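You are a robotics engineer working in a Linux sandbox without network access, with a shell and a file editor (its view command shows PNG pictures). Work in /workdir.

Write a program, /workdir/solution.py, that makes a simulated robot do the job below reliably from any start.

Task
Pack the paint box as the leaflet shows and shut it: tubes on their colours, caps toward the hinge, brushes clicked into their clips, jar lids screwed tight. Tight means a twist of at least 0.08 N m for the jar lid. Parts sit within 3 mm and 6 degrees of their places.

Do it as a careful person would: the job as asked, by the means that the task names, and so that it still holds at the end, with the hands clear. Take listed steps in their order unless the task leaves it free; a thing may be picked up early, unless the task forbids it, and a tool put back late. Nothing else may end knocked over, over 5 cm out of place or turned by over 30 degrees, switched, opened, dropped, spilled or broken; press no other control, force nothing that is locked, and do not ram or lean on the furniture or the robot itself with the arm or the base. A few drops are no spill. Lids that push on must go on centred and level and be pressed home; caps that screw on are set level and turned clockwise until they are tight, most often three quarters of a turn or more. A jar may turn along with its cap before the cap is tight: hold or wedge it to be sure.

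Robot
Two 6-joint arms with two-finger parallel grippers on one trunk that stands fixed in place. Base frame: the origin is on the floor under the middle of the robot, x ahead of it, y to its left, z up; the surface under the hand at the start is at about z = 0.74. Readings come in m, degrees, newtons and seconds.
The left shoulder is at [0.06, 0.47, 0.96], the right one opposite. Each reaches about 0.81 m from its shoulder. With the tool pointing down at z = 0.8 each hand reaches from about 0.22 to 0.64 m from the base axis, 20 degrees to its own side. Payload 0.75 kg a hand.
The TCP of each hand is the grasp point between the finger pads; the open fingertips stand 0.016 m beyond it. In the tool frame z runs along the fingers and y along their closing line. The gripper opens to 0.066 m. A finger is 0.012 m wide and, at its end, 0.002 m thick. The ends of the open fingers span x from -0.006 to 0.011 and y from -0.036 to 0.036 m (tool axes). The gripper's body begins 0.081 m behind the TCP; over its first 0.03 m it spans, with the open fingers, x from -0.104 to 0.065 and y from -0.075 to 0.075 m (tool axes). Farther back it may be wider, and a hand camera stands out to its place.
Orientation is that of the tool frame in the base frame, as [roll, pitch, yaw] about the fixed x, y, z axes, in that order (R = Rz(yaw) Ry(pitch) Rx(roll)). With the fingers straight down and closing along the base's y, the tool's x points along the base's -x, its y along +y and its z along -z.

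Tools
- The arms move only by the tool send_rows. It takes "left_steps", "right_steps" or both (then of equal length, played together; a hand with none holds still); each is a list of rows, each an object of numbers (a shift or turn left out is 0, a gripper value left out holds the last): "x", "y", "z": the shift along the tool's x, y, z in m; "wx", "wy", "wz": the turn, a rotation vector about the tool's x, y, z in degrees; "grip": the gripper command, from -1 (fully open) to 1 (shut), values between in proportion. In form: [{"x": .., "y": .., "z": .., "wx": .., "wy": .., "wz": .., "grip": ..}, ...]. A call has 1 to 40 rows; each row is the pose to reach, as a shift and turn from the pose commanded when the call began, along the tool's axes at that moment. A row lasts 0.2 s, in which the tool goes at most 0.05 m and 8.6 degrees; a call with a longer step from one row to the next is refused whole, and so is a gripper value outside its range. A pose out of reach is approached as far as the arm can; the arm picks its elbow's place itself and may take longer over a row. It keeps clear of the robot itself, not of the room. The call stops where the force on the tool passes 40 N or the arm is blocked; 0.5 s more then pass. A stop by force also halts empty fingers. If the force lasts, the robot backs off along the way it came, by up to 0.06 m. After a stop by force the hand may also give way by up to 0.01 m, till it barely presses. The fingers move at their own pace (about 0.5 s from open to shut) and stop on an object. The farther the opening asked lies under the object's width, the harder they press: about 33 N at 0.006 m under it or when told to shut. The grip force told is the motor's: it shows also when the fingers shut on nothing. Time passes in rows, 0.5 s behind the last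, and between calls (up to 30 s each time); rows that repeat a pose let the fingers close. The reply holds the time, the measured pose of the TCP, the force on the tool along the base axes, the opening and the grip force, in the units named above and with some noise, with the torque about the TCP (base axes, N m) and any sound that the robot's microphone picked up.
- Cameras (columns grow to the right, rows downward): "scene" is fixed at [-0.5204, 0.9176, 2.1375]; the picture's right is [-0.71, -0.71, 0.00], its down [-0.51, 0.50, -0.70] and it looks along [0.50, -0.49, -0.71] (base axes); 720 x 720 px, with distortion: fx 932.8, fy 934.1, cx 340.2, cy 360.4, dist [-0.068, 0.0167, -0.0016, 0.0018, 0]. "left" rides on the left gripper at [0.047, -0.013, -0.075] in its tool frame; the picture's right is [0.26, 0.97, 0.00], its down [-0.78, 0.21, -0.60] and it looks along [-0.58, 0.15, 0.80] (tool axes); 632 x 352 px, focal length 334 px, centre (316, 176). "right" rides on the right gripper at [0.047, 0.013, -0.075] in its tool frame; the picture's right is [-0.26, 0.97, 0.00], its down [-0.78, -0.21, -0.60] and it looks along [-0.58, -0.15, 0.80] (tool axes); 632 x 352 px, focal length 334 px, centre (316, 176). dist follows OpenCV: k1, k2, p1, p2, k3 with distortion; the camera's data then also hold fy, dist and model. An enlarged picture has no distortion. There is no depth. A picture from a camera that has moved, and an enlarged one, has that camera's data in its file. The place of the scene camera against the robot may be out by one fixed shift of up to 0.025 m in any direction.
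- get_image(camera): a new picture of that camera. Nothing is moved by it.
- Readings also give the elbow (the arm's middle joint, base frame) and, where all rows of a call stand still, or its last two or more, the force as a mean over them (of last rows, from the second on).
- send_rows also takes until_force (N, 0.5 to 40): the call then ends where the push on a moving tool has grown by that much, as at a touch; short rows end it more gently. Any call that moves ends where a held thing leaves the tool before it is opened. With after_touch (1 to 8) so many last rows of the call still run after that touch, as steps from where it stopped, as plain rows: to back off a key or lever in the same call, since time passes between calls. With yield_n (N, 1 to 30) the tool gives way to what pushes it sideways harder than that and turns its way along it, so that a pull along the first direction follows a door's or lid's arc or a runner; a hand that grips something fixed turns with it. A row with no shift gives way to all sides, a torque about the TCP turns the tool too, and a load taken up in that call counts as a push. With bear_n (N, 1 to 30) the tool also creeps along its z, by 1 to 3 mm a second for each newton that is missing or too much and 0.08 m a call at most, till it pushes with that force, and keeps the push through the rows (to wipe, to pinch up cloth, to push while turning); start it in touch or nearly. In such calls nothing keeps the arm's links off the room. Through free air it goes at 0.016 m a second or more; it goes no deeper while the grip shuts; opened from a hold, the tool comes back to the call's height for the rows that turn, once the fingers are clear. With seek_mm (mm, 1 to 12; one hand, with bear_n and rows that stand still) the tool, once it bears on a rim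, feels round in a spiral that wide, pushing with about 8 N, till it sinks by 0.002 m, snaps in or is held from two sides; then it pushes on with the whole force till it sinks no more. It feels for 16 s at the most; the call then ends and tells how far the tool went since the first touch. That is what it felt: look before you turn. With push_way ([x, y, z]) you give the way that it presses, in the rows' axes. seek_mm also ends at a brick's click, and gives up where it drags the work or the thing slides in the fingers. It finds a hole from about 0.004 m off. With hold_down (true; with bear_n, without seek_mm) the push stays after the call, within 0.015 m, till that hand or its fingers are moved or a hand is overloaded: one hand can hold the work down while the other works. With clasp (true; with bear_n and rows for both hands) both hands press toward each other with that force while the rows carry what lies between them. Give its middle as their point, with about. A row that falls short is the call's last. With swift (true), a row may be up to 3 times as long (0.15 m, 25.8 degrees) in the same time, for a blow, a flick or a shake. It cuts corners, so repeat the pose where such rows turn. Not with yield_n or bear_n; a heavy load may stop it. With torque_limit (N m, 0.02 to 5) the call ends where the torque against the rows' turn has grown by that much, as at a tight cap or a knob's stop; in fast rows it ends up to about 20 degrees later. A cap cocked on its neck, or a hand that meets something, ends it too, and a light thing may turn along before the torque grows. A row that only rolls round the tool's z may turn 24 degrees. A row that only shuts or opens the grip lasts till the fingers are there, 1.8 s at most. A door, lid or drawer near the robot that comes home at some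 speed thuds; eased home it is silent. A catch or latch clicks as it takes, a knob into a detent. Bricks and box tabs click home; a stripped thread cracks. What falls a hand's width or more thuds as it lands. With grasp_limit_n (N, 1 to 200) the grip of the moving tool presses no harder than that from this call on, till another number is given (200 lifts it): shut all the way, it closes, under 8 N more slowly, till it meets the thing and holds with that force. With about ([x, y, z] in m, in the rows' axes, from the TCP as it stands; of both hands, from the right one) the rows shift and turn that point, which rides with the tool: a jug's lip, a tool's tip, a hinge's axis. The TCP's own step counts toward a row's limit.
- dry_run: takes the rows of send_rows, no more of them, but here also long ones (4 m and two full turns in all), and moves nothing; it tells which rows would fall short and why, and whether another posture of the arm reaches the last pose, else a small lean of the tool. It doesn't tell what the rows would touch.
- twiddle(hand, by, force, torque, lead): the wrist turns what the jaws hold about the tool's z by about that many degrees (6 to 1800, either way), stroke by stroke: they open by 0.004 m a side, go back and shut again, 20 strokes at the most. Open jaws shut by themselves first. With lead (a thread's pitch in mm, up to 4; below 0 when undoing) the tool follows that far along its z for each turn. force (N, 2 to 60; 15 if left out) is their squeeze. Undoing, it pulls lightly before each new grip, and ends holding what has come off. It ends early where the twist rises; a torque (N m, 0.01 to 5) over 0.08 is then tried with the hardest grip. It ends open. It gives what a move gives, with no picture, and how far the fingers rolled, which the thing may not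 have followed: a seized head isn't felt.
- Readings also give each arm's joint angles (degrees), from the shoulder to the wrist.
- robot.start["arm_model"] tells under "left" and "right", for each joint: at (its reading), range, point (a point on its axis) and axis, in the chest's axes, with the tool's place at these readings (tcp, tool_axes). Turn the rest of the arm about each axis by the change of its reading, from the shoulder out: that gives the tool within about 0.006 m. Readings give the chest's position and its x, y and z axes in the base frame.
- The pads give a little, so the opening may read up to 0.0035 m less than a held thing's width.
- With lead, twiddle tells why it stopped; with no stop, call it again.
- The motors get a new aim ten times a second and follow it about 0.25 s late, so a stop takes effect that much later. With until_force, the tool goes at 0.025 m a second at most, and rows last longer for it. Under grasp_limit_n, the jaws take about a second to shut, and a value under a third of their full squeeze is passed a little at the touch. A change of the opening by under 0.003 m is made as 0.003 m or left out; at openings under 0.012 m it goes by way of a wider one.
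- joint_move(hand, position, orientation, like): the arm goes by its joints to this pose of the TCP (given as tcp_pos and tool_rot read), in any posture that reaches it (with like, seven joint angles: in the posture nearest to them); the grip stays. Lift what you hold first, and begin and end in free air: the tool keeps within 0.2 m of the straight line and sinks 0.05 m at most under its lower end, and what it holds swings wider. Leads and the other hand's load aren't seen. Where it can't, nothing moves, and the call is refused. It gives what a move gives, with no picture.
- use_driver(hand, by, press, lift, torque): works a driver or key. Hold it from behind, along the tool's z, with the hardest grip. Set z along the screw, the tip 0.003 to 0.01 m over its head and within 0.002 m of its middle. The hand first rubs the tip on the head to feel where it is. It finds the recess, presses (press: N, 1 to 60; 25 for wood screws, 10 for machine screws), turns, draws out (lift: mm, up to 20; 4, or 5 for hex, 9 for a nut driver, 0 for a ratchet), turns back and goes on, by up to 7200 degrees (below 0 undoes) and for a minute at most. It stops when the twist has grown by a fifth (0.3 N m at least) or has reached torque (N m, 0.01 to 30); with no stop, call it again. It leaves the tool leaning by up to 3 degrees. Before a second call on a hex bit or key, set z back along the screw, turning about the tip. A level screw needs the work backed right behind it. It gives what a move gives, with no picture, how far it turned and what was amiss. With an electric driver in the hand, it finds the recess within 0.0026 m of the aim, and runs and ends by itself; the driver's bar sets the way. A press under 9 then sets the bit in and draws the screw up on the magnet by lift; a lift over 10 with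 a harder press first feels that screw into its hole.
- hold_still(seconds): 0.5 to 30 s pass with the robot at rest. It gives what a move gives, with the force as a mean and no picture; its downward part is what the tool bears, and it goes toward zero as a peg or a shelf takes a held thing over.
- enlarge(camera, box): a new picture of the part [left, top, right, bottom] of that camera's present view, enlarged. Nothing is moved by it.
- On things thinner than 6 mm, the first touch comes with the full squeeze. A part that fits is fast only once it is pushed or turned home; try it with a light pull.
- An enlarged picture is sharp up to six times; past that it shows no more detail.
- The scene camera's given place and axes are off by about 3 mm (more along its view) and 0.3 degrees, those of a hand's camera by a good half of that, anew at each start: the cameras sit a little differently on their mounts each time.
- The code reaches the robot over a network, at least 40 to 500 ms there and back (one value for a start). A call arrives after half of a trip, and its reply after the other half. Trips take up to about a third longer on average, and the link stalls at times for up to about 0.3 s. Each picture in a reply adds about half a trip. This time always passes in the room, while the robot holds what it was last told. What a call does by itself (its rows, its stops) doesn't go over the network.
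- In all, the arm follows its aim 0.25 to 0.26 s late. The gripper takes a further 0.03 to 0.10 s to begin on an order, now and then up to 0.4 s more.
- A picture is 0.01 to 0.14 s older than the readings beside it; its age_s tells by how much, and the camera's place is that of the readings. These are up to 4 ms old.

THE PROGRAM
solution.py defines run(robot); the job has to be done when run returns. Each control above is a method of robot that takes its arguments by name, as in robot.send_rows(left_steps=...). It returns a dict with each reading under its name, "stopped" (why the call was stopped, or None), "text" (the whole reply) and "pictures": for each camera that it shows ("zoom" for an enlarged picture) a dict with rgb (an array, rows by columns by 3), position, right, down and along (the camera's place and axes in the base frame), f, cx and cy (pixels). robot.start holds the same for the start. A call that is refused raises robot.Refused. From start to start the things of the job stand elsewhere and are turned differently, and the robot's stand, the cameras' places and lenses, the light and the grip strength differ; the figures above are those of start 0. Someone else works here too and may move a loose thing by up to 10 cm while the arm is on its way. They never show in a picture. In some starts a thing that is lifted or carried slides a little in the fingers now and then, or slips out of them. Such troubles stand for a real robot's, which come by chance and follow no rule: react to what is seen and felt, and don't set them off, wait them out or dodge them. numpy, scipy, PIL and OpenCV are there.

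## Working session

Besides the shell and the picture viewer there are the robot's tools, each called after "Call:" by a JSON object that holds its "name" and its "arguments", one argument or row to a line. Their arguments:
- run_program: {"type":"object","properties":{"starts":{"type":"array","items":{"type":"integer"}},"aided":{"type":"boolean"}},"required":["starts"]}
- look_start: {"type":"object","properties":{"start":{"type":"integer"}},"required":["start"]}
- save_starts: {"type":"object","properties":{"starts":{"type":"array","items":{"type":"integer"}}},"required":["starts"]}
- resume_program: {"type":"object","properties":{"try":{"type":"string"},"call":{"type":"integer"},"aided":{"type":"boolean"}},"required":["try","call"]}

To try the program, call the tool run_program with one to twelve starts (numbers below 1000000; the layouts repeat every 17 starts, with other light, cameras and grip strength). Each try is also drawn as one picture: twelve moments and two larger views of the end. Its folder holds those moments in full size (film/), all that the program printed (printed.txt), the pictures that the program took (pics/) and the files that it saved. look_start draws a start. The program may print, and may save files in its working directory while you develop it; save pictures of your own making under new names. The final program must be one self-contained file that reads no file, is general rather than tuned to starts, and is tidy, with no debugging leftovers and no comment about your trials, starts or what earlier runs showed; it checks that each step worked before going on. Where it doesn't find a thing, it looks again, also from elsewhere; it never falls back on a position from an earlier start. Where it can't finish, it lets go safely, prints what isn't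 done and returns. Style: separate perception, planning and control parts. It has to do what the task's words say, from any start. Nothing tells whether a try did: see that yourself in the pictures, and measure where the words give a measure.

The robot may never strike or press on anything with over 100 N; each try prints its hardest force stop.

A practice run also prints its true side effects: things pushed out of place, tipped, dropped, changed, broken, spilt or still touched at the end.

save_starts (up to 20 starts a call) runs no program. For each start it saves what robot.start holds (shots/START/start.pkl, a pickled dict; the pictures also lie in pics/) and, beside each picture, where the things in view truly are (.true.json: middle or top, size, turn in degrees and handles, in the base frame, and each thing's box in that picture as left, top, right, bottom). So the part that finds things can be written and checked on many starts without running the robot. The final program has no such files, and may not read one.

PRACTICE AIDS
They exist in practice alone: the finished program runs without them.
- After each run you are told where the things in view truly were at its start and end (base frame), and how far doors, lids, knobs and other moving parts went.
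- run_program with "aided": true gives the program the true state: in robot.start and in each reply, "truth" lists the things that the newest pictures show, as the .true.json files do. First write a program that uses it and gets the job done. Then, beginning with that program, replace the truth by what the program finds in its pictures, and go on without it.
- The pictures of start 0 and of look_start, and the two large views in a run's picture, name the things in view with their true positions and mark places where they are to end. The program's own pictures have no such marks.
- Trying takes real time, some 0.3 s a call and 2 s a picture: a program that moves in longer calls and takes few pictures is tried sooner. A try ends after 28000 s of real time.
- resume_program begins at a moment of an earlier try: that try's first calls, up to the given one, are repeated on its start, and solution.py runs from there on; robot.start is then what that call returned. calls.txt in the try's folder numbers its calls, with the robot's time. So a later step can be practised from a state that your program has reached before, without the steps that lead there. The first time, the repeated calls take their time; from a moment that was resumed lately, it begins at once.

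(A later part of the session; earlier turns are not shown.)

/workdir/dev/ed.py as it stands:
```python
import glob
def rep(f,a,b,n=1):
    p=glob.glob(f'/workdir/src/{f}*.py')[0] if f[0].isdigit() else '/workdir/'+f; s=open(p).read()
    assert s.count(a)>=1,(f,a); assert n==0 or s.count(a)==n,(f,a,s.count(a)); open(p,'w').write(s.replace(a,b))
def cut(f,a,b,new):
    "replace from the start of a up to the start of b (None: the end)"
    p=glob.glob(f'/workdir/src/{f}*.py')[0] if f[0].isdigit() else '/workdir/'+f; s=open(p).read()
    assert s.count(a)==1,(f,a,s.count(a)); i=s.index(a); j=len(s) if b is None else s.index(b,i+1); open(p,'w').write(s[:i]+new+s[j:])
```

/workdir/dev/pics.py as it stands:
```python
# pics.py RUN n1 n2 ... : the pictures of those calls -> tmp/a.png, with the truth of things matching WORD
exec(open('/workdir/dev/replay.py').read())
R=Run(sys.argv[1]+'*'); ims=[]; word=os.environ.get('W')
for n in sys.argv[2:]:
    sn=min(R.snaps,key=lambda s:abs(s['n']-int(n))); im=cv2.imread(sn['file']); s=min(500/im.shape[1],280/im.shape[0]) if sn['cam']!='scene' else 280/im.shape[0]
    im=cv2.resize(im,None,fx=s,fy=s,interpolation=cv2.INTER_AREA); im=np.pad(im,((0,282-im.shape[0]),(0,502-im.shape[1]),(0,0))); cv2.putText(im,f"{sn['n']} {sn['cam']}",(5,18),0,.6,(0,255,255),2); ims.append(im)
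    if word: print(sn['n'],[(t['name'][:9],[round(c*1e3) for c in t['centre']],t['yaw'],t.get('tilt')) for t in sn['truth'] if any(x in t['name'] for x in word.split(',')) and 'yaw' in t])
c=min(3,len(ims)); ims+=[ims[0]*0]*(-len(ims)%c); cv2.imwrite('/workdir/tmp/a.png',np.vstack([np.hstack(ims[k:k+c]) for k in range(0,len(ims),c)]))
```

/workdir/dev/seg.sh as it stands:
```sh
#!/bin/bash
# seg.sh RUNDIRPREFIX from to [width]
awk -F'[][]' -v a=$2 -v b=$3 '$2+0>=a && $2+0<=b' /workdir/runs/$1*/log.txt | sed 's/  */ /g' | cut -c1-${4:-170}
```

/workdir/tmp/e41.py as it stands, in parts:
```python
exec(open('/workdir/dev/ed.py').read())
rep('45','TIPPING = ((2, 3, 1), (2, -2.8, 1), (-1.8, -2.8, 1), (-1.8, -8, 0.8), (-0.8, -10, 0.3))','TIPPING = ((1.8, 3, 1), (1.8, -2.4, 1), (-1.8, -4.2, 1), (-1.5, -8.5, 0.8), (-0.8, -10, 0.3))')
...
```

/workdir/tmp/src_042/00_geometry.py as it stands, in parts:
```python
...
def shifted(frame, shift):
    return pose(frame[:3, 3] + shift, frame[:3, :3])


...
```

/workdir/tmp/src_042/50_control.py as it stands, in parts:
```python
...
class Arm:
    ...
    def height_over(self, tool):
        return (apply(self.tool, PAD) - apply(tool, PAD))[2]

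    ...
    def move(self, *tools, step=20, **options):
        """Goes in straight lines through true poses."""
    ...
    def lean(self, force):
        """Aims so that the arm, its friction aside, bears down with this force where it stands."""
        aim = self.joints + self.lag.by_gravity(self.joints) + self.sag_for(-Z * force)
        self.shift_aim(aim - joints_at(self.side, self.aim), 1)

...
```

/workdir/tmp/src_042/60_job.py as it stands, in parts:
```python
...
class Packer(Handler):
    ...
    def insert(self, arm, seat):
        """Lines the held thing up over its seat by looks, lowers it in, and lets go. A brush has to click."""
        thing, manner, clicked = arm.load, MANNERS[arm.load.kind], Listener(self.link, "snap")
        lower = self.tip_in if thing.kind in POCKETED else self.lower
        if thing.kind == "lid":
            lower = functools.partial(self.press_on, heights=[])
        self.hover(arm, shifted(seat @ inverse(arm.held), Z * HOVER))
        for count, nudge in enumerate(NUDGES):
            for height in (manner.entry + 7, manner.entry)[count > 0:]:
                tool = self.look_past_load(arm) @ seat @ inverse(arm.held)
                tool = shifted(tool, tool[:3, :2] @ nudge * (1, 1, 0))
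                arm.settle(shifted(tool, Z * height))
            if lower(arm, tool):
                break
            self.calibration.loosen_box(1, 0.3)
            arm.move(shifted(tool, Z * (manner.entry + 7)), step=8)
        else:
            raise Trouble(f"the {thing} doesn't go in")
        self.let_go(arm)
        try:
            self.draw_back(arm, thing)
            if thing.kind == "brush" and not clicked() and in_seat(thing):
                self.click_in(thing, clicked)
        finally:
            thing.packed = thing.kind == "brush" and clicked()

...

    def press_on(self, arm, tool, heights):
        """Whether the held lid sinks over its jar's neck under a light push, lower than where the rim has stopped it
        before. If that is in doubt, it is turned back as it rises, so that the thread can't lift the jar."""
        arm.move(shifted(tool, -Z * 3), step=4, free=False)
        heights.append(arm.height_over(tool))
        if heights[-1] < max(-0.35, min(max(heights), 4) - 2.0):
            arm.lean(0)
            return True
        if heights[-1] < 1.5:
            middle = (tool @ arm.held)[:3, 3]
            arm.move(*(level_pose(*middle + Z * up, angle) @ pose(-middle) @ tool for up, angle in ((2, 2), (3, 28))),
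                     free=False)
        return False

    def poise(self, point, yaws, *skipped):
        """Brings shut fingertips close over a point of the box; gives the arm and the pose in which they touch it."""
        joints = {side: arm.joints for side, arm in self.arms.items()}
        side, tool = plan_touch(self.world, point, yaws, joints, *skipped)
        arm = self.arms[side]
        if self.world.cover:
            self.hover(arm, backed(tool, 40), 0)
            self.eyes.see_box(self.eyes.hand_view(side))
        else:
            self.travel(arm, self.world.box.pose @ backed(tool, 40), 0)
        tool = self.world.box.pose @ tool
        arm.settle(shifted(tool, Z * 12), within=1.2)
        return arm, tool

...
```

```bash
cd /workdir; dev/seg.sh 043_start63 424 522 190| grep -v "boxfit\|settled"; W=lid,jar python3 dev/pics.py 043_start63 445 460 488 494 506 511 514 518 520
```

```text
[424] ok jar sup 0.90 n 125 col 0.62 sh 0.98 [366.1 -43.4 766. ] err [-0.9 -0.4 -0. 1.8]
[424] packed jar True (array([-0.4, -0. , -0. , 1.3]), 0) true [-0.1 -0.8 0. -1. ] tilt 0
[424] ===== pack lid 0 t=826 real=942
[425] take lid right [ 238.7 -257.7 745. ] tilt 12 [ 43. 21. 130. 13. 38. 32.]
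[427] ok lid sup 1.00 n 53 col 0.78 sh 1.00 [ 241. -255.3 745. ] err [-0. -0.3 -0. 0.3]
[431] ok lid sup 1.00 n 82 col 0.79 sh 1.00 [ 240.6 -255.5 745. ] err [-0.4 -0.5 -0. 0.3]
[433] grip 0.0 -> 32.7
[437] held 0.97 69 [-0.3 -0.1 0.3 -0. -0. -0.1] est [ 0.4 -2.5 42.6 0.5] true [ 0.1 -2.9 43.5 -0. ] tilt 1
[439] held 0.97 69 [-0. -0. 0.1 -0. -0. 0. ] est [-0. 0. 11.4 0.1] true [-0.8 -0.9 12.5 0. ] tilt 1
[443] height [0.8 0.9 0.8]
[444] lowered False [0.8] [ 0.7 -1.5 0.2]
[446] held 0.96 67 [ 2. -0. 0.6 0. 0. 0. ] est [-1.6 -0.4 11.2 -0.1] true [-1.8 -0.8 11.5 -0. ] tilt 1
[450] height [0.7 2.3 6.6]
[450] lowered False [0.8 6.6] [0.7 2.3 6.6]
[452] held 1.00 72 [ 0. 0.2 -0.6 0. -0. -0.1] est [ 2.2 0.6 10.1 -0. ] true [ 2.2 -0. 11.5 -0. ] tilt 8
[456] height [1.7 3.9 7.6]
[456] lowered False [0.8 6.6 7.6] [1.7 3.9 7.6]
[458] held 1.00 74 [-0. -0. -0.8 0. 0. 0.1] est [ 5.1 -0.6 9.7 -0.4] true [ 5.2 -1.2 11.5 -0. ] tilt 7
[462] height [0.9 2.9 6.3]
[462] lowered False [0.8 6.6 7.6 6.3] [0.9 2.9 6.3]
[464] held 0.99 74 [ 0.1 -0. -1.6 0. 0.1 0.1] est [-0.9 -0.6 9.3 -0.4] true [-0.8 -0.9 10.5 -0. ] tilt 7
[468] height [ 1.3 -1. 3.1]
[468] lowered False [0.8 6.6 7.6 6.3 3.1] [ 1.3 -1. 3.1]
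[470] held 0.97 72 [-0.7 -0.1 -0.8 0. -0.1 0.1] est [ 1.1 -0.3 10.4 -0.3] true [ 1.2 -1. 12.5 -0. ] tilt 16
[474] height [-0.1 -0.3 2.4]
[474] lowered False [0.8 6.6 7.6 6.3 3.1 2.4] [-0.1 -0.3 2.4]
[476] held 0.82 73 [-0.5 -0.2 -0. -0. -0. -0. ] est [ 1.8 -0.1 8.6 -0.4] true [ 1.2 -1. 12.5 -0. ] tilt 20
[480] height [0.6 0.3 2.2]
[480] lowered False [0.8 6.6 7.6 6.3 3.1 2.4 2.2] [0.6 0.3 2.2]
[482] held 0.84 69 [-0.2 -0. 0. -0. -0. -0. ] est [ 1.9 -0.2 9.7 -0.2] true [ 1.2 0. 13.5 -0. ] tilt 21
[486] height [ 0.5 -0.6 1.6]
[487] lowered True [0.8 6.6 7.6 6.3 3.1 2.4 2.2 1.6] [ 0.3 -0.6 1.8]
[488] grip 42.7 -> 42.6
[491] ok lid sup 0.89 n 55 col 0.86 sh 1.00 [314. -51.6 787. ] err [-1. -0.6 -3. 0.2]
[493] ok lid sup 0.88 n 43 col 0.87 sh 1.00 [314.1 -51.8 786.9] err [-0.9 -0.8 -3.1 0.2]
[495] ok lid sup 0.88 n 43 col 0.86 sh 1.00 [314.1 -51.7 787.1] err [-0.9 -0.7 -2.9 0.2]
[495] packed lid False (array([ 5.7, 0.3, -0.5, -0.3]), 0) true [ 5.2 -0.2 2.5 -0. ] tilt 29
[495] ===== pack lid 1 t=928 real=1076
[497] ok lid sup 0.90 n 42 col 0.87 sh 1.00 [314.1 -51.9 787.2] err [-0.9 -0.9 -2.8 0.2]
[497] aside lid
[498] take lid right [314.1 -51.9 787.2] tilt 0 [ 59. 39. 82. -0. 59. -37.]
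[500] ok lid sup 0.98 n 56 col 0.85 sh 1.00 [314.3 -51.7 788.1] err [-0.7 -0.7 -1.9 0.2]
[504] ok lid sup 0.87 n 69 col 0.87 sh 1.00 [314.4 -51.9 788.7] err [-0.6 -0.9 -1.3 0.2]
[506] grip 0.0 -> 32.7
[509] held 0.94 71 [ 0.8 -0.2 -2.1 0. -0.1 0. ] est [ 74.4 -28.5 6.1 0.4] true [ 73.8 -29.8 4.5 -0. ] tilt 30
[512] grip 42.7 -> 42.6
[515] NO lid sup 0.43 n 58 col 0.45 sh 1.00 [ 288.7 -126.2 745. ] err [ -1.3 -8.2 -12. 0. ]
[515] NO lid sup 0.48 n 58 col 0.47 sh 1.00 [ 288.8 -125.1 745. ] err [ -1.2 -7.1 -12. 0. ]
[515] packed lid False true [ 70.8 -28.6 -30.5 0. ] tilt 90
[515] ===== pack lid 2 t=964 real=1112
[517] NO lid sup 0.23 n 35 col 0.38 sh 0.93 [299.6 -88.9 745. ] err [ 9.6 29.1 -12. 0. ]
[517] NO lid sup 0.31 n 29 col 0.43 sh 0.67 [299.1 -80.4 745. ] err [ 9.1 37.6 -12. 0. ]
[517] NO lid sup 0.45 n 40 col 0.35 sh 1.00 [ 288.4 -118.1 745. ] err [ -1.6 -0.1 -12. -0.3]
[517] seek_in_box lid False 
[520] seek_in_box lid False 
[522] seek_in_box lid False 
446 [('wax jar', [314, -44, 779], -90.0, 1), ('wax jar', [367, -43, 766], -178.0, 0), ('jar lid', [285, -334, 745], 3.0, 0), ('jar lid', [314, -44, 799], -81.0, 1)]
458 [('wax jar', [314, -48, 778], -87.0, 7), ('wax jar', [367, -43, 766], -178.0, 0), ('jar lid', [285, -334, 745], 3.0, 0), ('jar lid', [314, -51, 799], -81.0, 7)]
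491 [('wax jar', [314, -41, 772], -87.0, 29), ('wax jar', [367, -42, 766], -178.0, 0), ('jar lid', [285, -334, 745], 3.0, 0), ('jar lid', [315, -51, 790], -80.0, 29)]
493 [('wax jar', [314, -41, 772], -87.0, 29), ('wax jar', [367, -42, 766], -178.0, 0), ('jar lid', [285, -334, 745], 3.0, 0), ('jar lid', [315, -51, 790], -80.0, 29)]
504 [('wax jar', [314, -41, 772], -87.0, 29), ('wax jar', [367, -42, 766], -178.0, 0), ('jar lid', [285, -334, 745], 3.0, 0), ('jar lid', [315, -51, 790], -80.0, 29)]
509 [('wax jar', [289, -131, 775], 91.0, 30), ('wax jar', [367, -42, 766], -178.0, 0), ('jar lid', [285, -334, 745], 3.0, 0), ('jar lid', [289, -121, 792], 98.0, 30)]
515 [('wax jar', [291, -138, 757], -88.0, 90), ('wax jar', [367, -42, 766], -178.0, 0), ('jar lid', [285, -334, 745], 3.0, 0), ('jar lid', [290, -118, 757], 2.0, 90)]
517 [('wax jar', [291, -138, 757], -88.0, 90), ('wax jar', [367, -42, 766], -178.0, 0), ('jar lid', [285, -334, 745], 3.0, 0), ('jar lid', [290, -118, 757], 2.0, 90)]
520 [('wax jar', [291, -138, 757], -88.0, 90), ('wax jar', [367, -42, 766], -178.0, 0), ('jar lid', [285, -334, 745], 3.0, 0), ('jar lid', [290, -118, 757], 2.0, 90)]
```

View /workdir/tmp/a.png

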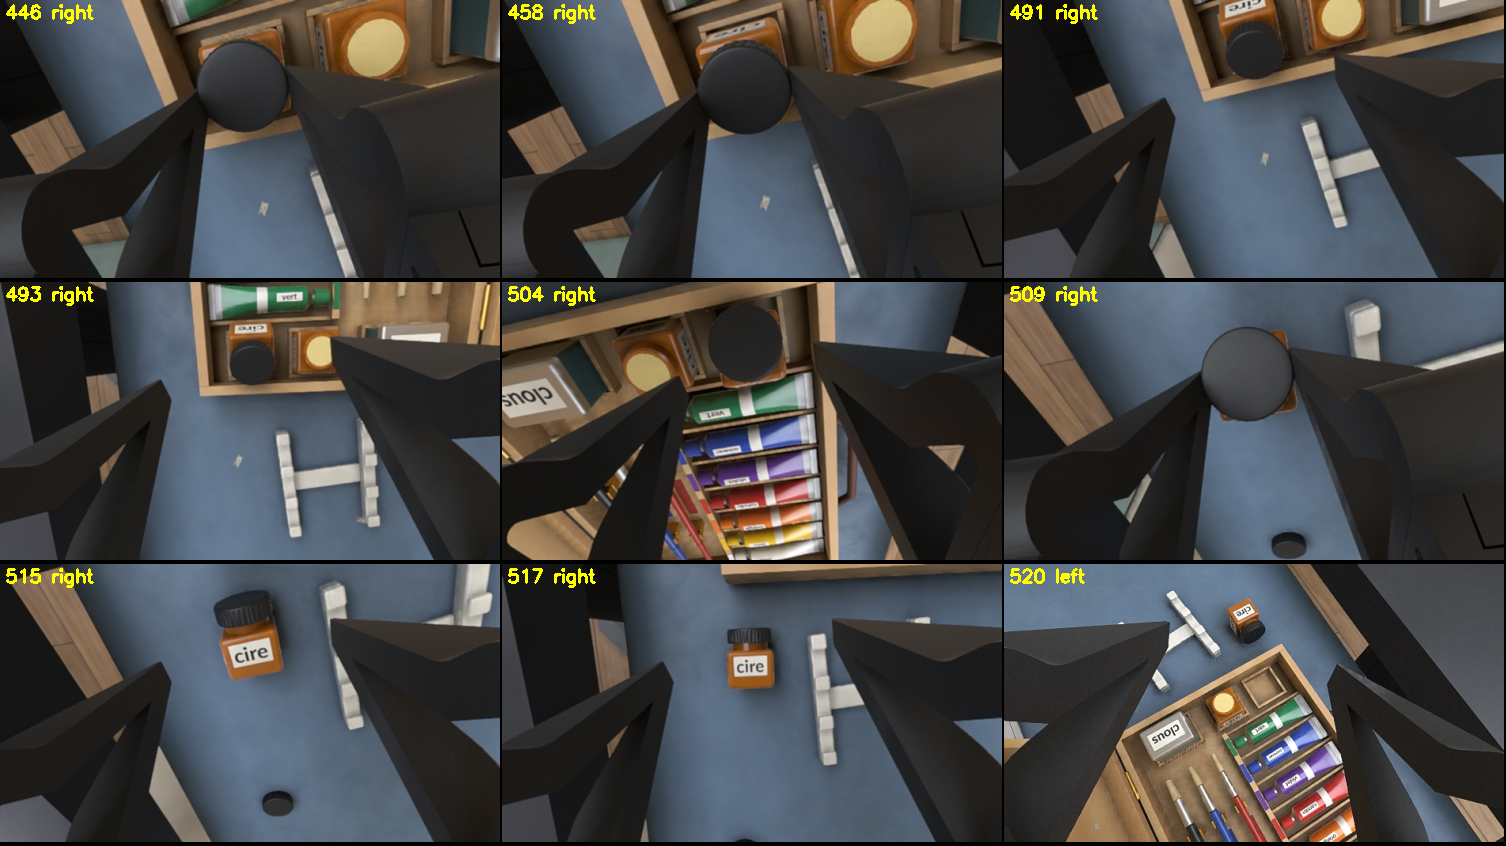

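```bash
cd /workdir; cat dev/t37.py; python3 dev/t37.py '04[23]_*' | cut -c1-200 | tail -60
```

```text
import glob,re,sys
for d in sorted(sum((glob.glob('/workdir/runs/'+a) for a in sys.argv[1:]),[])):
    L=[re.sub(r' +',' ',l.strip()) for l in open(d+'/log.txt')]; on=False; out=[]
    for i,l in enumerate(L):
        if '=====' in l: on='pack lid' in l; seq=[]
        if on and re.match(r'\[\d+\] held',l):
            m=re.search(r'est \[(.*?)\] true \[(.*?)\]',l)
            if m: e,t=[list(map(float,x.split())) for x in m.groups()]; err=[t[k]-e[k] for k in range(3)]
        if on and re.match(r'\[\d+\] height',l):
            h=list(map(float,re.search(r'\[([-\d. ]+)\]$',l).group(1).split())); seq.append('%.1f(r%.1f z%.1f)'%(h[2],((h[0]+err[0])**2+(h[1]+err[1])**2)**.5,h[2]+err[2]))
        if on and 'lowered True' in l:
            nxt=next((x for x in L[i:i+14] if 'packed lid' in x),'LOST'); m=re.search(r'packed lid (\w+).*true (\[.*\] tilt \d+)',nxt)
            out.append(' '.join(seq)+' => '+(m.group(1)[0]+m.group(2) if m else nxt[:30])); seq=[]
    if out: print(d[-11:],' || '.join(out))
042_start35 -1.1(r2.0 z-0.2) => T[ 1.2 0.4 -0.5 -0. ] tilt 0 || -1.5(r1.3 z-0.8) => T[ 0.5 0.5 -0.5 0. ] tilt 0
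042_start37 -1.8(r1.2 z-1.2) => T[-0.9 -0.7 -0.5 -0. ] tilt 0 || -1.8(r1.0 z-1.1) => T[-0.8 -0.6 -0.5 0. ] tilt 0
042_start38 0.1(r1.6 z1.0) => F[324.2 106. -42.5 0. ] tilt 0 || -1.7(r1.4 z-0.7) => T[-0.9 0.3 -0.5 0. ] tilt 0
042_start39 -1.2(r0.6 z-1.1) => T[-0.8 0.1 -0.5 -0. ] tilt 0 || -1.2(r1.2 z-1.0) => T[-0. 0.2 -0.5 0. ] tilt 0
042_start40 1.2(r3.1 z1.4) 0.6(r1.9 z0.7) -0.8(r0.8 z-0.6) => T[ 0.1 1.3 -0.5 -0. ] tilt 0 || -0.8(r1.2 z0.0) => T[-0.6 1.4 -0.5 -0. ] tilt 0
042_start44 -0.8(r0.9 z-1.2) => T[ 0. -0.8 -0.5 0. ] tilt 0 || -1.0(r0.6 z-0.7) => T[ 1. 1.2 -0.5 0. ] tilt 0
042_start45 -0.7(r1.3 z-0.8) => T[ 0.1 -0.8 -0.5 0. ] tilt 0 || -1.9(r0.7 z-1.5) => T[-0. 0.3 -0.5 0. ] tilt 0
042_start50 0.6(r0.5 z1.8) 1.0(r0.7 z1.9) 0.3(r1.1 z1.2) 0.7(r1.2 z1.2) -0.9(r1.3 z-0.3) => T[-0.9 -0.8 -0.5 -0. ] tilt 0 || -1.5(r2.3 z-1.2) => T[-0. 2.3 -0.5 0. ] tilt 0
043_start52 -1.1(r0.6 z-1.2) => T[ 0.1 0.4 -0.5 0. ] tilt 0 || -1.6(r0.6 z-0.3) => T[-0.7 0.4 -0.5 0. ] tilt 0
043_start53 -1.1(r1.1 z-0.6) => T[-1. 0.3 -0.5 0. ] tilt 0 || -1.0(r1.4 z-0.3) => T[-1. 0.3 -0.5 0. ] tilt 0
043_start55 -0.7(r0.8 z-0.7) => T[-0.9 -0.7 -0.5 0. ] tilt 0 || -1.5(r1.1 z-0.8) => T[-0.8 -0.6 -0.5 0. ] tilt 0
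043_start56 -1.6(r1.4 z-0.6) => T[-0.8 0.1 -0.5 -0. ] tilt 0 || -1.6(r1.4 z-1.0) => T[-0.1 -0.8 -0.5 0. ] tilt 0
043_start58 0.5(r0.6 z1.2) -1.7(r2.1 z-1.1) => T[ 0. 1.3 -0.5 0. ] tilt 0 || -1.3(r0.7 z-0.7) => T[ 0.2 2.4 -0.5 0. ] tilt 0
043_start59 -0.8(r0.9 z0.3) => T[-0.7 -0.7 -0.5 0. ] tilt 0 || 0.7(r1.0 z1.1) 7.4(r3.5 z8.1) -1.6(r1.4 z-0.2) => T[-0.4 -0.6 -0.5 0. ] tilt 0
043_start60 -0.9(r1.9 z-0.7) => T[ 0.3 1.1 -0.5 -0. ] tilt 0 || -1.4(r1.1 z-0.5) => T[ 0. 1.2 -0.5 -0. ] tilt 0
043_start63 0.8(r0.0 z1.9) 6.6(r2.0 z6.9) 7.6(r3.7 z9.0) 6.3(r2.5 z8.1) 3.1(r1.9 z4.3) 2.4(r1.0 z4.5) 2.2(r0.6 z6.1) 1.6(r0.4 z5.4) => F[ 5.2 -0.2 2.5 -0. ] tilt 29 || -1.4(r0.9 z-0.6) => T[-1.1 -0.8 
043_start64 -0.8(r0.8 z-0.9) => T[-1. 0.3 -0.5 0. ] tilt 0 || -1.2(r0.6 z-1.2) => T[-0.9 0.3 -0.5 -0. ] tilt 0
043_start65 -1.7(r0.7 z-1.0) => T[-1. -0.7 -0.5 0. ] tilt 0 || 0.8(r0.7 z1.8) -1.7(r1.8 z-1.2) => T[-0.1 -0.7 -0.5 0. ] tilt 0
043_start66 0.2(r3.3 z0.9) 1.7(r3.4 z2.4) -0.8(r1.8 z-0.5) => T[-0.9 2.3 -0.5 0. ] tilt 0 || 0.4(r2.3 z1.1) 7.1(r3.1 z7.9) 5.9(r2.4 z7.4) 4.9(r3.0 z5.2) 8.7(r3.5 z9.1) 8.9(r2.4 z9.2) 8.8(r3.6 z9.2) -1
```

```bash
cd /workdir; cat src/50_control.py
```

```text
# ======================================================================================
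# Control
# ======================================================================================


class Link:
    """The calls to the robot and its latest readings, in millimetres."""

    def __init__(self, robot):
        self.robot, self.start, self.readings = robot, robot.start, robot.start
        self.sounds = []

    def call(self, name, **arguments):
        try:
            reply = getattr(self.robot, name)(**arguments)
        except self.robot.Refused as refusal:
            raise Trouble(f"{name} was refused: {refusal}") from refusal
        if "left_tcp_pos" in reply:
            self.readings = reply
        self.sounds += [line for line in reply["text"].splitlines() if line.startswith("heard")]
        return reply

    def picture(self, camera):
        return self.call("get_image", camera=camera)["pictures"][camera]

    def enlarged(self, camera, box):
        return self.call("enlarge", camera=camera, box=[int(edge) for edge in box])["pictures"]["zoom"]

    def read_tool(self, side):
        angles = Rotation.from_euler("xyz", self.readings[f"{side}_tool_rot"], degrees=True)
        return pose(1000 * np.array(self.readings[f"{side}_tcp_pos"]), angles.as_matrix())

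    def joints(self, side):
        return joints_at(side, self.read_tool(side))

    def opening(self, side):
        return 1000 * self.readings[f"{side}_grip_width"]


class Lag:
    """How far each joint comes to rest short of its aim, by gravity and friction; refined with every free move."""

    def __init__(self):
        self.sense = np.ones(6)
        self.factors = np.array([[0, 0.18, 0, 0], [-1.1, 1.05, -0.35, 0.12], [-0.15, 0.35, 0.1, 0.1],
                                 [0, 0.15, 0, 0], [0, 0.22, 0.1, 0], [0, 0.2, 0, 0]])
        self.spread = np.array([np.diag(np.square([0.3, 0.12, 0.1, 0.05]))] * 6)

    def terms(self, joints):
        upper, fore, hand = np.radians(np.cumsum(joints[[1, 2, 4]]))
        upper, fore, hand = 0.6 * math.cos(upper) + 3 * math.sin(upper), 3 * math.sin(fore), 2 * math.sin(hand)
        load = np.array([0, upper + 0.55 * fore + 0.2 * hand - 3.3, fore + 0.4 * hand - 2.3, 0, hand, 0])
        return np.c_[np.ones(6), self.sense, load, load * self.sense]

    def at(self, joints):
        return (self.terms(joints) * self.factors).sum(1)

    def by_gravity(self, joints):
        return (self.terms(joints) * self.factors)[:, ::2].sum(1)

    def learn(self, joints, lag, which):
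        for k, terms in zip(np.flatnonzero(which), self.terms(joints)[which]):
            spread = self.spread[k]
            spread[0, 0] += 0.04 ** 2
            gain = spread @ terms / (terms @ spread @ terms + 0.17 ** 2)
            self.factors[k] += gain * (lag[k] - terms @ self.factors[k])
            self.spread[k] = spread - np.outer(gain, terms @ spread)


class Arm:
    """Moves one arm to true poses. Its aim is the pose last commanded, as the robot reads poses."""
    STIFFNESS = np.array([0.75, 4.6, 3.96, 0.175, 0.65, 0.18])
    NOTICEABLE = np.array([0.04, 0.06, 0.08, 0.12, 0.1, 0.15])

    def __init__(self, link, side, calibration):
        self.link, self.side, self.calibration = link, side, calibration
        self.lag, self.aim = Lag(), link.read_tool(side)
        self.load = self.held = self.origin = None
        self.width = 0.0

    @property
    def joints(self):
        return self.link.joints(self.side)

    @property
    def tool(self):
        return self.calibration.tool(self.side, self.joints)

    @property
    def opening(self):
        return self.link.opening(self.side)

    @property
    def holds(self):
        return self.load is not None and -5.5 < self.opening - self.width < 3

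    def height_over(self, tool):
        return (apply(self.tool, PAD) - apply(tool, PAD))[2]

    def rows_to(self, aims, unwound=False):
        """The rows for these aims; unwound, their turns go on past half a turn instead of leaping back."""
        rows, last = [], np.zeros(3)
        for aim in aims:
            shift, vector = six_of(inverse(self.aim) @ aim).reshape(2, 3)
            last = min((vector, vector - 360 * unwound * unit(vector)), key=lambda each: norm(each - last))
            rows.append(dict(zip(("x", "y", "z", "wx", "wy", "wz"), map(float, (*shift / 1000, *last)))))
        return rows

    def send(self, aims, opening=None, expect_stop=False, **options):
        """Sends aims as rows. A stop or a pose out of reach makes the robot's aim the measured pose."""
        for first in range(0, len(aims), 40):
            rows = self.rows_to(aims[first:first + 40])
            if opening is not None:
                rows = [dict(row, grip=float(np.clip(1 - 2 * opening / WIDE, -1, 1))) for row in rows]
            reply = self.link.call("send_rows", **{f"{self.side}_steps": rows}, **options)
            self.aim = aims[first + len(rows) - 1]
            if reply["stopped"] or "out of reach" in reply["text"]:
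                self.aim = self.link.read_tool(self.side)
                if not reply["stopped"]:
                    raise OutOfReach("a pose was out of reach")
                if not expect_stop:
                    raise Trouble(reply["stopped"])
                break
        return reply

    def set_aim(self):
        """Commands the present pose outright, in free air, so that the aim is known again."""
        self.aim = tool_at(self.side, self.joints + self.lag.factors[:, 0])
        try:
            self.link.call("joint_move", hand=self.side, position=list(self.aim[:3, 3] / 1000),
                           orientation=list(Rotation.from_matrix(self.aim[:3, :3]).as_euler("xyz", degrees=True)))
        except Trouble:
            self.aim = tool_at(self.side, self.joints + self.lag.at(self.joints))

    def aims_between(self, first, last, step):
        """Aims along a straight line in the joints, close enough together for one row each."""
        count = max(1, math.ceil(np.abs((last - first) / (3.2, 3.2, 4, 7.5, 7.5, 7.5)).max()))
        while True:
            aims = [tool_at(self.side, joints) for joints in np.linspace(first, last, count + 1)]
            excess = (np.array(list(map(gap, aims, aims[1:]))) / (step, 8.2)).max()
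            if excess <= 1:
                return aims[1:]
            count = max(count + 1, int(count * excess))

    def follow(self, path, opening=None, step=38, free=True, **options):
        """Goes through read joints, aiming beyond each by the lag expected there."""
        joints, aim, aims, run = self.joints, joints_at(self.side, self.aim), [], np.zeros(6)
        for target in path:
            moving = np.abs(target - joints) > self.NOTICEABLE
            sense = np.where(moving, np.sign(target - joints), self.lag.sense)
            run = np.where(sense == self.lag.sense, run, 0) + np.abs(target - joints) * moving
            self.lag.sense = sense
            joints = np.where(moving, target, joints)
            last, aim = aim, np.where(moving, target + self.lag.at(target), aim)
            aims += self.aims_between(last, aim, step)
        reply = self.send(aims + aims[-1:], opening, **options)
        if free:
            lag = aim - self.joints
            if np.abs(lag - self.lag.at(self.joints))[run > 0.1].max(initial=0) < 1.6:
                self.lag.learn(self.joints, lag, run > 0.1)
        return reply

    def move(self, *tools, step=20, **options):
        """Goes in straight lines through true poses."""
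        path = []
        for start, end in zip((self.tool,) + tools, tools):
            far, angle = gap(start, end)
            count = max(1, math.ceil(max(1.3 * far / step, angle / 5)))
            path += [self.calibration.joints(self.side, between(start, end, k / count)) for k in range(1, count + 1)]
        if min(map(joint_room, path[len(path) // 2:])) < -6:
            raise Trouble("a pose lies outside the arm's range")
        return self.follow(path, step=max(step, 25), **options)

    def settle(self, tool, within=0.8, tries=3):
        """Comes to rest at a true pose, in free air, by repeated small moves."""
        for _ in range(tries):
            if norm(apply(self.tool, PAD) - apply(tool, PAD)) < within and gap(self.tool, tool)[1] < 1:
                break
            self.move(tool)

    def grip(self, opening, force=None):
        return self.send([self.aim] * 2, opening, **({} if force is None else {"grasp_limit_n": force}))

    def release(self, play):
        self.grip(min(WIDE, self.opening + play))

    def sag_for(self, force):
        """The joint offsets with which the fingertips push with this force (N, base axes) on what stops them."""
        joints = self.joints
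        rates = np.array([apply(tool_at(self.side, joints + 0.01 * axis), PAD) for axis in np.eye(6)])
        rates = (rates - apply(tool_at(self.side, joints), PAD)) / 1000 / math.radians(0.01)
        return rates @ force / self.STIFFNESS

    def shift_aim(self, joints, rows=3, **options):
        """Moves the aim by so much in each joint, whatever the arm does."""
        first = joints_at(self.side, self.aim)
        aims = [tool_at(self.side, q) for q in np.linspace(first, first + joints, rows + 1)[1:]]
        return self.send(aims + aims[-1:], **options)

    def press(self, forces, done):
        """Presses down with each force in turn till done() holds, and eases off again."""
        sag, applied = self.sag_for(-Z), 0.0
        for force in forces:
            if done():
                break
            if self.shift_aim(sag * (force - applied), expect_stop=True)["stopped"]:
                return
            applied = force
        if applied:
            self.shift_aim(-sag * applied)

    def lean(self, force):
        """Aims so that the arm, its friction aside, bears down with this force where it stands."""
        aim = self.joints + self.lag.by_gravity(self.joints) + self.sag_for(-Z * force)
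        self.shift_aim(aim - joints_at(self.side, self.aim), 1)

    def spin(self, angle, **options):
        """Turns the wrist alone; tells why it was stopped, if it was."""
        rows = max(2, min(8, math.ceil(abs(angle) / 3.3)), math.ceil(abs(angle) / 6.7))
        return self.shift_aim(np.eye(6)[5] * angle, rows, **options)["stopped"]

    def twist(self, last_spin, torque, stride):
        """Turns the wrist clockwise up to a joint angle, bearing down lightly; tells whether it meets that torque."""
        def resists(angle, **options):
            stopped = self.spin(angle, expect_stop=True, **options)
            astray = np.abs(apply(self.tool, PAD * Z) - axis + 1.5 * Z).max() > 6.5 or abs(self.opening - width) > 2.5
            if astray or (stopped and "torque" not in stopped):
                raise Trouble("the fingers have lost their hold in turning")
            return bool(stopped) or -self.tool[:3, 2] @ self.link.readings[f"{self.side}_wrist_torque"] > torque

        axis, width = apply(self.tool, PAD * Z), self.opening
        self.lean(4)
        for _ in range(16):
            angle = min(stride, last_spin - self.joints[5])
            if angle < 3:
                break
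            if resists(angle, torque_limit=torque):
                self.lean(4)
                holds_firm = sum([resists(3.3) for _ in range(4)][1:]) >= 2
                self.lean(4)
                if holds_firm:
                    return True
        return False

    def can_reach(self, tool, with_margin):
        """Whether the robot's own body leaves room to come in to a true pose; in doubt, the robot is asked."""
        ends = [self.calibration.joints(self.side, each) for each in (backed(tool, BACK), tool)]
        if tool[0, 3] > 305 and backed(tool, 200)[0, 3] > 275 and ends[0][2] < 122:
            return True
        ends = [end + self.lag.by_gravity(end) + np.array([0, 1.8, 1.8, 0, 0, 0]) * with_margin for end in ends]
        above = [shifted(tool_at(self.side, joints), Z * 50) for joints in np.linspace(self.joints, ends[0], 7)[1:-1]]
        rows = self.rows_to(above + [tool_at(self.side, end) for end in ends], unwound=True)
        text = self.link.call("dry_run", **{f"{self.side}_steps": rows})["text"]
        return not ("robot's body" in text and re.search(r"short: row [\d, ]*[67]", text))
```

```bash
cd /workdir; python3 - <<'E'
exec(open('dev/ed.py').read())
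cut('60','    def press_on(self','    def poise(self','''    def press_on(self, arm, tool, heights):
        """Whether the held lid sinks over its jar's neck under a light push: to the start of the thread, or well
        below where the rim has stopped it before. The more often it has stopped low, the likelier it is on already."""
        arm.move(shifted(tool, -Z * 3), step=4, free=False)
        heights.append(arm.height_over(tool))
        is_on = heights[-1] < max(0.07 * len(heights) - 0.42, min(max(heights), 4) - 2.0)
        if is_on:
            arm.lean(0)
        return is_on

''')
rep('60','''        """Lines the held thing up over its seat by looks, lowers it in, and lets go. A brush has to click."""''','''        """Lines the held thing up over its seat by looks, lowers it in, and lets go. A brush has to click.
        Between tries a lid is lifted only so far that its jar, if it comes along, stays in the pocket."""''')
rep('60','''            arm.move(shifted(tool, Z * (manner.entry + 7)), step=8)''','''            arm.move(shifted(tool, Z * (manner.entry + 7 * (thing.kind != "lid"))), step=8)''')
E
grep "=====\|PRINT" runs/043_start51/log.txt | cut -c1-130 | head -60
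```

```text
[28] ===== ready t=99 real=104
[36] ===== pack white tube 0 t=153 real=296
[43] PRINT Trying anew: the red tube is not where it was.
[46] ===== pack white tube 1 t=175 real=321
[145] ===== pack yellow tube 0 t=366 real=521
[172] ===== pack orange tube 0 t=416 real=575
[198] ===== pack red tube 0 t=454 real=614
[200] PRINT Trying anew: the red tube is not where it was.
[205] ===== pack red tube 1 t=469 real=627
[220] PRINT Trying anew: the red tube is not where it was.
[225] ===== pack red tube 2 t=528 real=683
[253] PRINT Trying anew: the red tube is not where it was.
[256] ===== pack red tube 3 t=623 real=767
[276] PRINT Trying anew: the red tube is not where it was.
[281] ===== pack purple tube 0 t=704 real=837
[315] ===== pack purple tube 1 t=759 real=886
[338] ===== pack blue tube 0 t=798 real=933
[366] ===== pack green tube 0 t=846 real=981
[395] ===== pack green tube 1 t=904 real=1041
[411] ===== pack red tube 0 t=942 real=1073
[444] PRINT Trying anew: the red tube is not where it was.
[447] ===== pack red tube 1 t=1075 real=1177
[487] PRINT Trying anew: the red tube lies otherwise than planned.
[492] ===== pack red tube 2 t=1213 real=1288
[495] PRINT Trying anew: the red tube lies otherwise than planned.
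[495] PRINT CAPPED
[495] PRINT calls 495 pics 176 real 1298 cpu 192 sim 1225.6
```

```bash
cd /workdir; grep "=====\|PRINT" runs/043_start65/log.txt | cut -c1-110 | awk '{printf "%s | ", $0} END{print ""}' | sed 's/===== //g; s/real=[0-9]*//g'
```

```text
[28] ready t=91  | [36] pack white tube 0 t=131  | [193] pack white tube 1 t=389  | [214] pack white tube 2 t=429  | [224] PRINT Trying anew: the hand has missed the white tube. | [229] pack white tube 3 t=459  | [233] PRINT Trying anew: the white tube lies otherwise than planned. | [236] pack yellow tube 0 t=472  | [242] PRINT Trying anew: the yellow tube is not where it was. | [247] pack yellow tube 1 t=488  | [278] pack orange tube 0 t=528  | [302] pack red tube 0 t=568  | [309] PRINT Trying anew: stopped in row 6 (left hand): the held thing left the tool; the commanded pose is now | [312] pack red tube 1 t=583  | [336] pack purple tube 0 t=614  | [365] pack purple tube 1 t=661  | [389] pack blue tube 0 t=694  | [417] pack green tube 0 t=741  | [438] pack white tube 0 t=780  | [453] pack white tube 1 t=814  | [470] pack white tube 2 t=849  | [487] pack white tube 3 t=887  | [505] pack white tube 0 t=923  | [523] pack white tube 1 t=961  | [541] pack white tube 2 t=997  | [559] pack white tube 3 t=1036  | [576] pack red brush 0 t=1070  | [615] pack blue brush 0 t=1143  | [648] pack black brush 0 t=1210  | [672] pack black brush 1 t=1255  | [711] pack black brush 2 t=1317  | [743] pack tin 0 t=1361  | [770] pack jar 0 t=1405  | [798] pack jar 0 t=1449  | [824] PRINT Trying anew: the jar has turned in the fingers. | [836] pack jar 1 t=1498  | [864] pack lid 0 t=1536  | [888] screw 0 t=1567  | [943] pack lid 0 t=1681  | [968] screw 0 t=1715  | [1019] inspect t=1823  | [1028] pack white tube 0 t=1852  | [1045] pack white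 tube 1 t=1892  | [1062] pack white tube 2 t=1927  | [1081] pack white tube 3 t=1966  | [1098] pack white tube 0 t=1998  | [1115] pack white tube 1 t=2036  | [1132] pack white tube 2 t=2071  | [1149] pack white tube 3 t=2107  | [1166] pack white tube 0 t=2142  | [1183] pack white tube 1 t=2179  | [1200] pack white tube 2 t=2214  | [1217] pack white tube 3 t=2251  | [1234] inspect t=2287  | [1243] pack white tube 0 t=2325  | [1261] pack white tube 1 t=2380  | [1278] pack white tube 2 t=2416  | [1295] pack white tube 3 t=2454  | [1312] pack white tube 0 t=2488  | [1329] pack white tube 1 t=2526  | [1346] pack white tube 2 t=2561  | [1363] pack white tube 3 t=2599  | [1380] PRINT CAPPED | [1380] PRINT calls 1380 pics 416 real 2897 cpu 392 sim 2633.5 | 
```

```bash
cd /workdir; dev/seg.sh 043_start65 160 236 170| grep -v "boxfit\|settled"; dev/seg.sh 043_start65 438 470 170| grep -v "boxfit\|settled"; W=white python3 dev/pics.py 043_start65 189 192 212 221 232 441 451 453 468
```

```text
[160] dragged [355.3 64.5] -89
[162] take white tube left [610.4 459.6 749.3] tilt 16 [ -2. 44. 83. 1. 37. -91.]
[164] ok white tube sup 0.91 n 197 col 0.80 sh 0.92 [609.7 460. 749.3] err [ 1.7 -2. 0.3 -0.1] 0 2.9637186194449128
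[168] ok white tube sup 0.90 n 249 col 0.78 sh 0.95 [609.7 460.1 749.3] err [ 1.7 -1.9 0.3 -0.2] 0 7.348129297794814
[172] grip 0.0 -> 19.0
[177] held 0.59 196 None est [ 0.4 2.3 44.4 -0.3] true [-0.7 1.3 41.5 -1. ] tilt 34
[181] held 0.55 186 None est [ 1.2 1.5 21.7 -0. ] true [ 0.3 0.3 18.5 0. ] tilt 34
[184] height [ 0.2 -0.8 -0.5]
[184] lowered True [ 0.2 -0.8 4.5]
[185] grip 24.9 -> 24.4
[186] released [ 0.3 -0.7 -0.5 0. ] tilt 30
[189] ok white tube sup 0.81 n 126 col 0.67 sh 0.85 [302.4 188.4 757.5] err [ 0.4 -0.6 0.5 -0.2] -30 -29.968867176698183
[191] ok white tube sup 0.84 n 157 col 0.70 sh 1.00 [302.4 188.6 757.5] err [ 0.4 -0.4 0.5 -0.3] -30 -29.722168637055006
[193] ok white tube sup 0.85 n 129 col 0.71 sh 1.00 [302.5 188. 757.8] err [ 0.5 -1. 0.8 -0.2] -30 -29.385443695407268
[193] packed white tube False (array([ 0.6, -1.1, 0. , -0. ]), -30) true [ 0.3 -0.7 -0.5 0. ] tilt 30
[193] ===== pack white tube 1 t=389 real=553
[195] ok white tube sup 0.85 n 131 col 0.72 sh 1.00 [302.5 188. 757.8] err [ 0.5 -1. 0.8 -0. ] -30 -30.075153383969703
[195] righting white tube
[201] poised left (np.float64(-123.77839594299986), np.float64(-79.58306434254308), 15.5) tilt 8 [ -47. 24. 116. -11. 46. -131.]
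[210] ok white tube sup 0.76 n 160 col 0.66 sh 1.00 [305.3 184.9 757.5] err [ 1.3 -1.1 0.5 -0.2] 0 3.0332465763206193
[210] righted [ 3.3 1.2 -0.5 -3. ] tilt 0
[212] ok white tube sup 0.75 n 126 col 0.79 sh 1.00 [305.1 185. 757.5] err [ 1.1 -1. 0.5 -0.3] 0 2.5881839599774574
[214] ok white tube sup 0.95 n 137 col 0.84 sh 1.00 [305. 185.2 757.5] err [ 1. -0.8 0.5 -0.2] 0 2.3026966583390145
[214] packed white tube False (array([ 4.2, 1.9, 0. , -3. ]), 0) true [ 3.3 1.2 -0.5 -3. ] tilt 0
[214] ===== pack white tube 2 t=429 real=591
[216] ok white tube sup 0.76 n 123 col 0.82 sh 0.98 [305. 185.2 757.5] err [ 1. -0.8 0.5 -0.3] 0 1.4406084787572062
[216] take white tube left [305. 185.2 757.5] tilt 16 [-54. 34. 101. 12. 58. -59.]
[218] ok white tube sup 0.96 n 112 col 0.75 sh 0.52 [305. 185.5 757.5] err [ 1. -0.5 0.5 -0.3] 0 3.106141125246026
[220] ok white tube sup 0.82 n 150 col 0.76 sh 0.56 [305. 185.6 757.5] err [ 1. -0.4 0.5 -0.3] 0 4.585558845715584
[224] grip 0.0 -> 24.7
[224] PRINT Trying anew: the hand has missed the white tube.
[224] recover Traceback (most recent call last): File "solution.py", line 3004, in g r=f(s,*a,**k) File "solution.py", line 2705, in pack self.take(way) ~~~~~~~~~^^^^^ Fi
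[225] grip 32.7 -> 32.8
[229] ===== pack white tube 3 t=459 real=621
[231] ok white tube sup 0.85 n 133 col 0.77 sh 1.00 [304.7 186.1 757.5] err [ 0.7 0.1 0.5 -0.3] 0 2.444630012233405
[231] take white tube left [304.7 186.1 757.5] tilt 16 [-54. 33. 103. 12. 58. 121.]
[233] ok white tube sup 0.58 n 121 col 0.72 sh 0.81 [301.1 185.8 757.6] err [-2.9 -0.2 0.6 4. ] -30 -42.53732298267247
[233] PRINT Trying anew: the white tube lies otherwise than planned.
[233] recover py", line 2705, in pack self.take(way) ~~~~~~~~~^^^^^ File "solution.py", line 3004, in g r=f(s,*a,**k) File "solution.py", line 2494, in take self.come_in(
[236] ===== pack yellow tube 0 t=472 real=637
[236] take yellow tube left [423. 415.3 749.3] tilt 0 [ -8. 27. 116. -0. 38. 144.]
[438] ok green tube sup 0.80 n 172 col 0.76 sh 0.50 [303.3 -6.7 757.5] err [-0.7 -0.7 0.5 -0.3] 0 -3.2701898917768046
[438] packed green tube True (array([ 0.4, -1.5, -0. , -0.8]), 0) true [ 0. 0.1 -0.5 0. ] tilt 0
[438] ===== pack white tube 0 t=780 real=962
[438] righting white tube
[442] poised left (np.float64(-121.21367500085621), np.float64(-80.98256954122806), 15.5) tilt 8 [ -48. 24. 116. -11. 46. -132.]
[449] ok white tube sup 0.76 n 158 col 0.64 sh 0.99 [305.4 187.7 757.5] err [ 0.4 -0.3 0.5 -0.7] 0 2.8912373076785713
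[449] righted [ 4. 1.1 -0.5 -2. ] tilt 0
[451] ok white tube sup 0.71 n 126 col 0.80 sh 1.00 [305.2 187.4 757.5] err [ 0.2 -0.6 0.5 -0.6] 0 2.6642605738721516
[453] ok white tube sup 0.89 n 133 col 0.82 sh 1.00 [305.7 188.2 757.5] err [ 0.7 0.2 0.5 -0.7] 0 3.21113980877687
[453] packed white tube False (array([ 4. , 2. , 0. , -3.1]), 0) true [ 4. 1.1 -0.5 -2. ] tilt 0
[453] ===== pack white tube 1 t=814 real=992
[455] ok white tube sup 0.76 n 126 col 0.82 sh 0.99 [305.7 188. 757.5] err [ 0.7 0. 0.5 -0.8] 0 0.9585066605105346
[455] righting white tube
[459] poised left (np.float64(-122.83692708227782), np.float64(-76.63536956197564), 15.5) tilt 8 [-48. 25. 114. -10. 47. 48.]
[466] ok white tube sup 0.83 n 141 col 0.77 sh 0.82 [305.9 187.4 757.5] err [ 0.9 -0.6 0.5 -0.5] 0 2.826943507912814
[466] righted [ 4. 1.1 -0.5 -2. ] tilt 0
[468] ok white tube sup 0.79 n 155 col 0.84 sh 1.00 [305.5 187.7 757.5] err [ 0.5 -0.3 0.5 -0.5] 0 3.0575171379674564
[470] ok white tube sup 0.71 n 126 col 0.78 sh 1.00 [305.9 187.9 757.5] err [ 0.9 -0.1 0.5 -0.6] 0 2.5077003481149336
[470] packed white tube False (array([ 4.3, 2.3, -0. , -2.9]), 0) true [ 4. 1.1 -0.5 -2. ] tilt 0
[470] ===== pack white tube 2 t=849 real=1028
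189 [('white pai', [302, 189, 757], -89.0, 30)]
191 [('white pai', [302, 189, 757], -89.0, 30)]
212 [('white pai', [304, 186, 757], -92.0, 0)]
220 [('white pai', [304, 186, 757], -92.0, 0)]
231 [('white pai', [304, 186, 757], -92.0, 0)]
441 [('white pai', [304, 188, 757], -92.0, 0)]
451 [('white pai', [305, 188, 757], -92.0, 0)]
453 [('white pai', [305, 188, 757], -92.0, 0)]
468 [('white pai', [305, 188, 757], -92.0, 0)]
```

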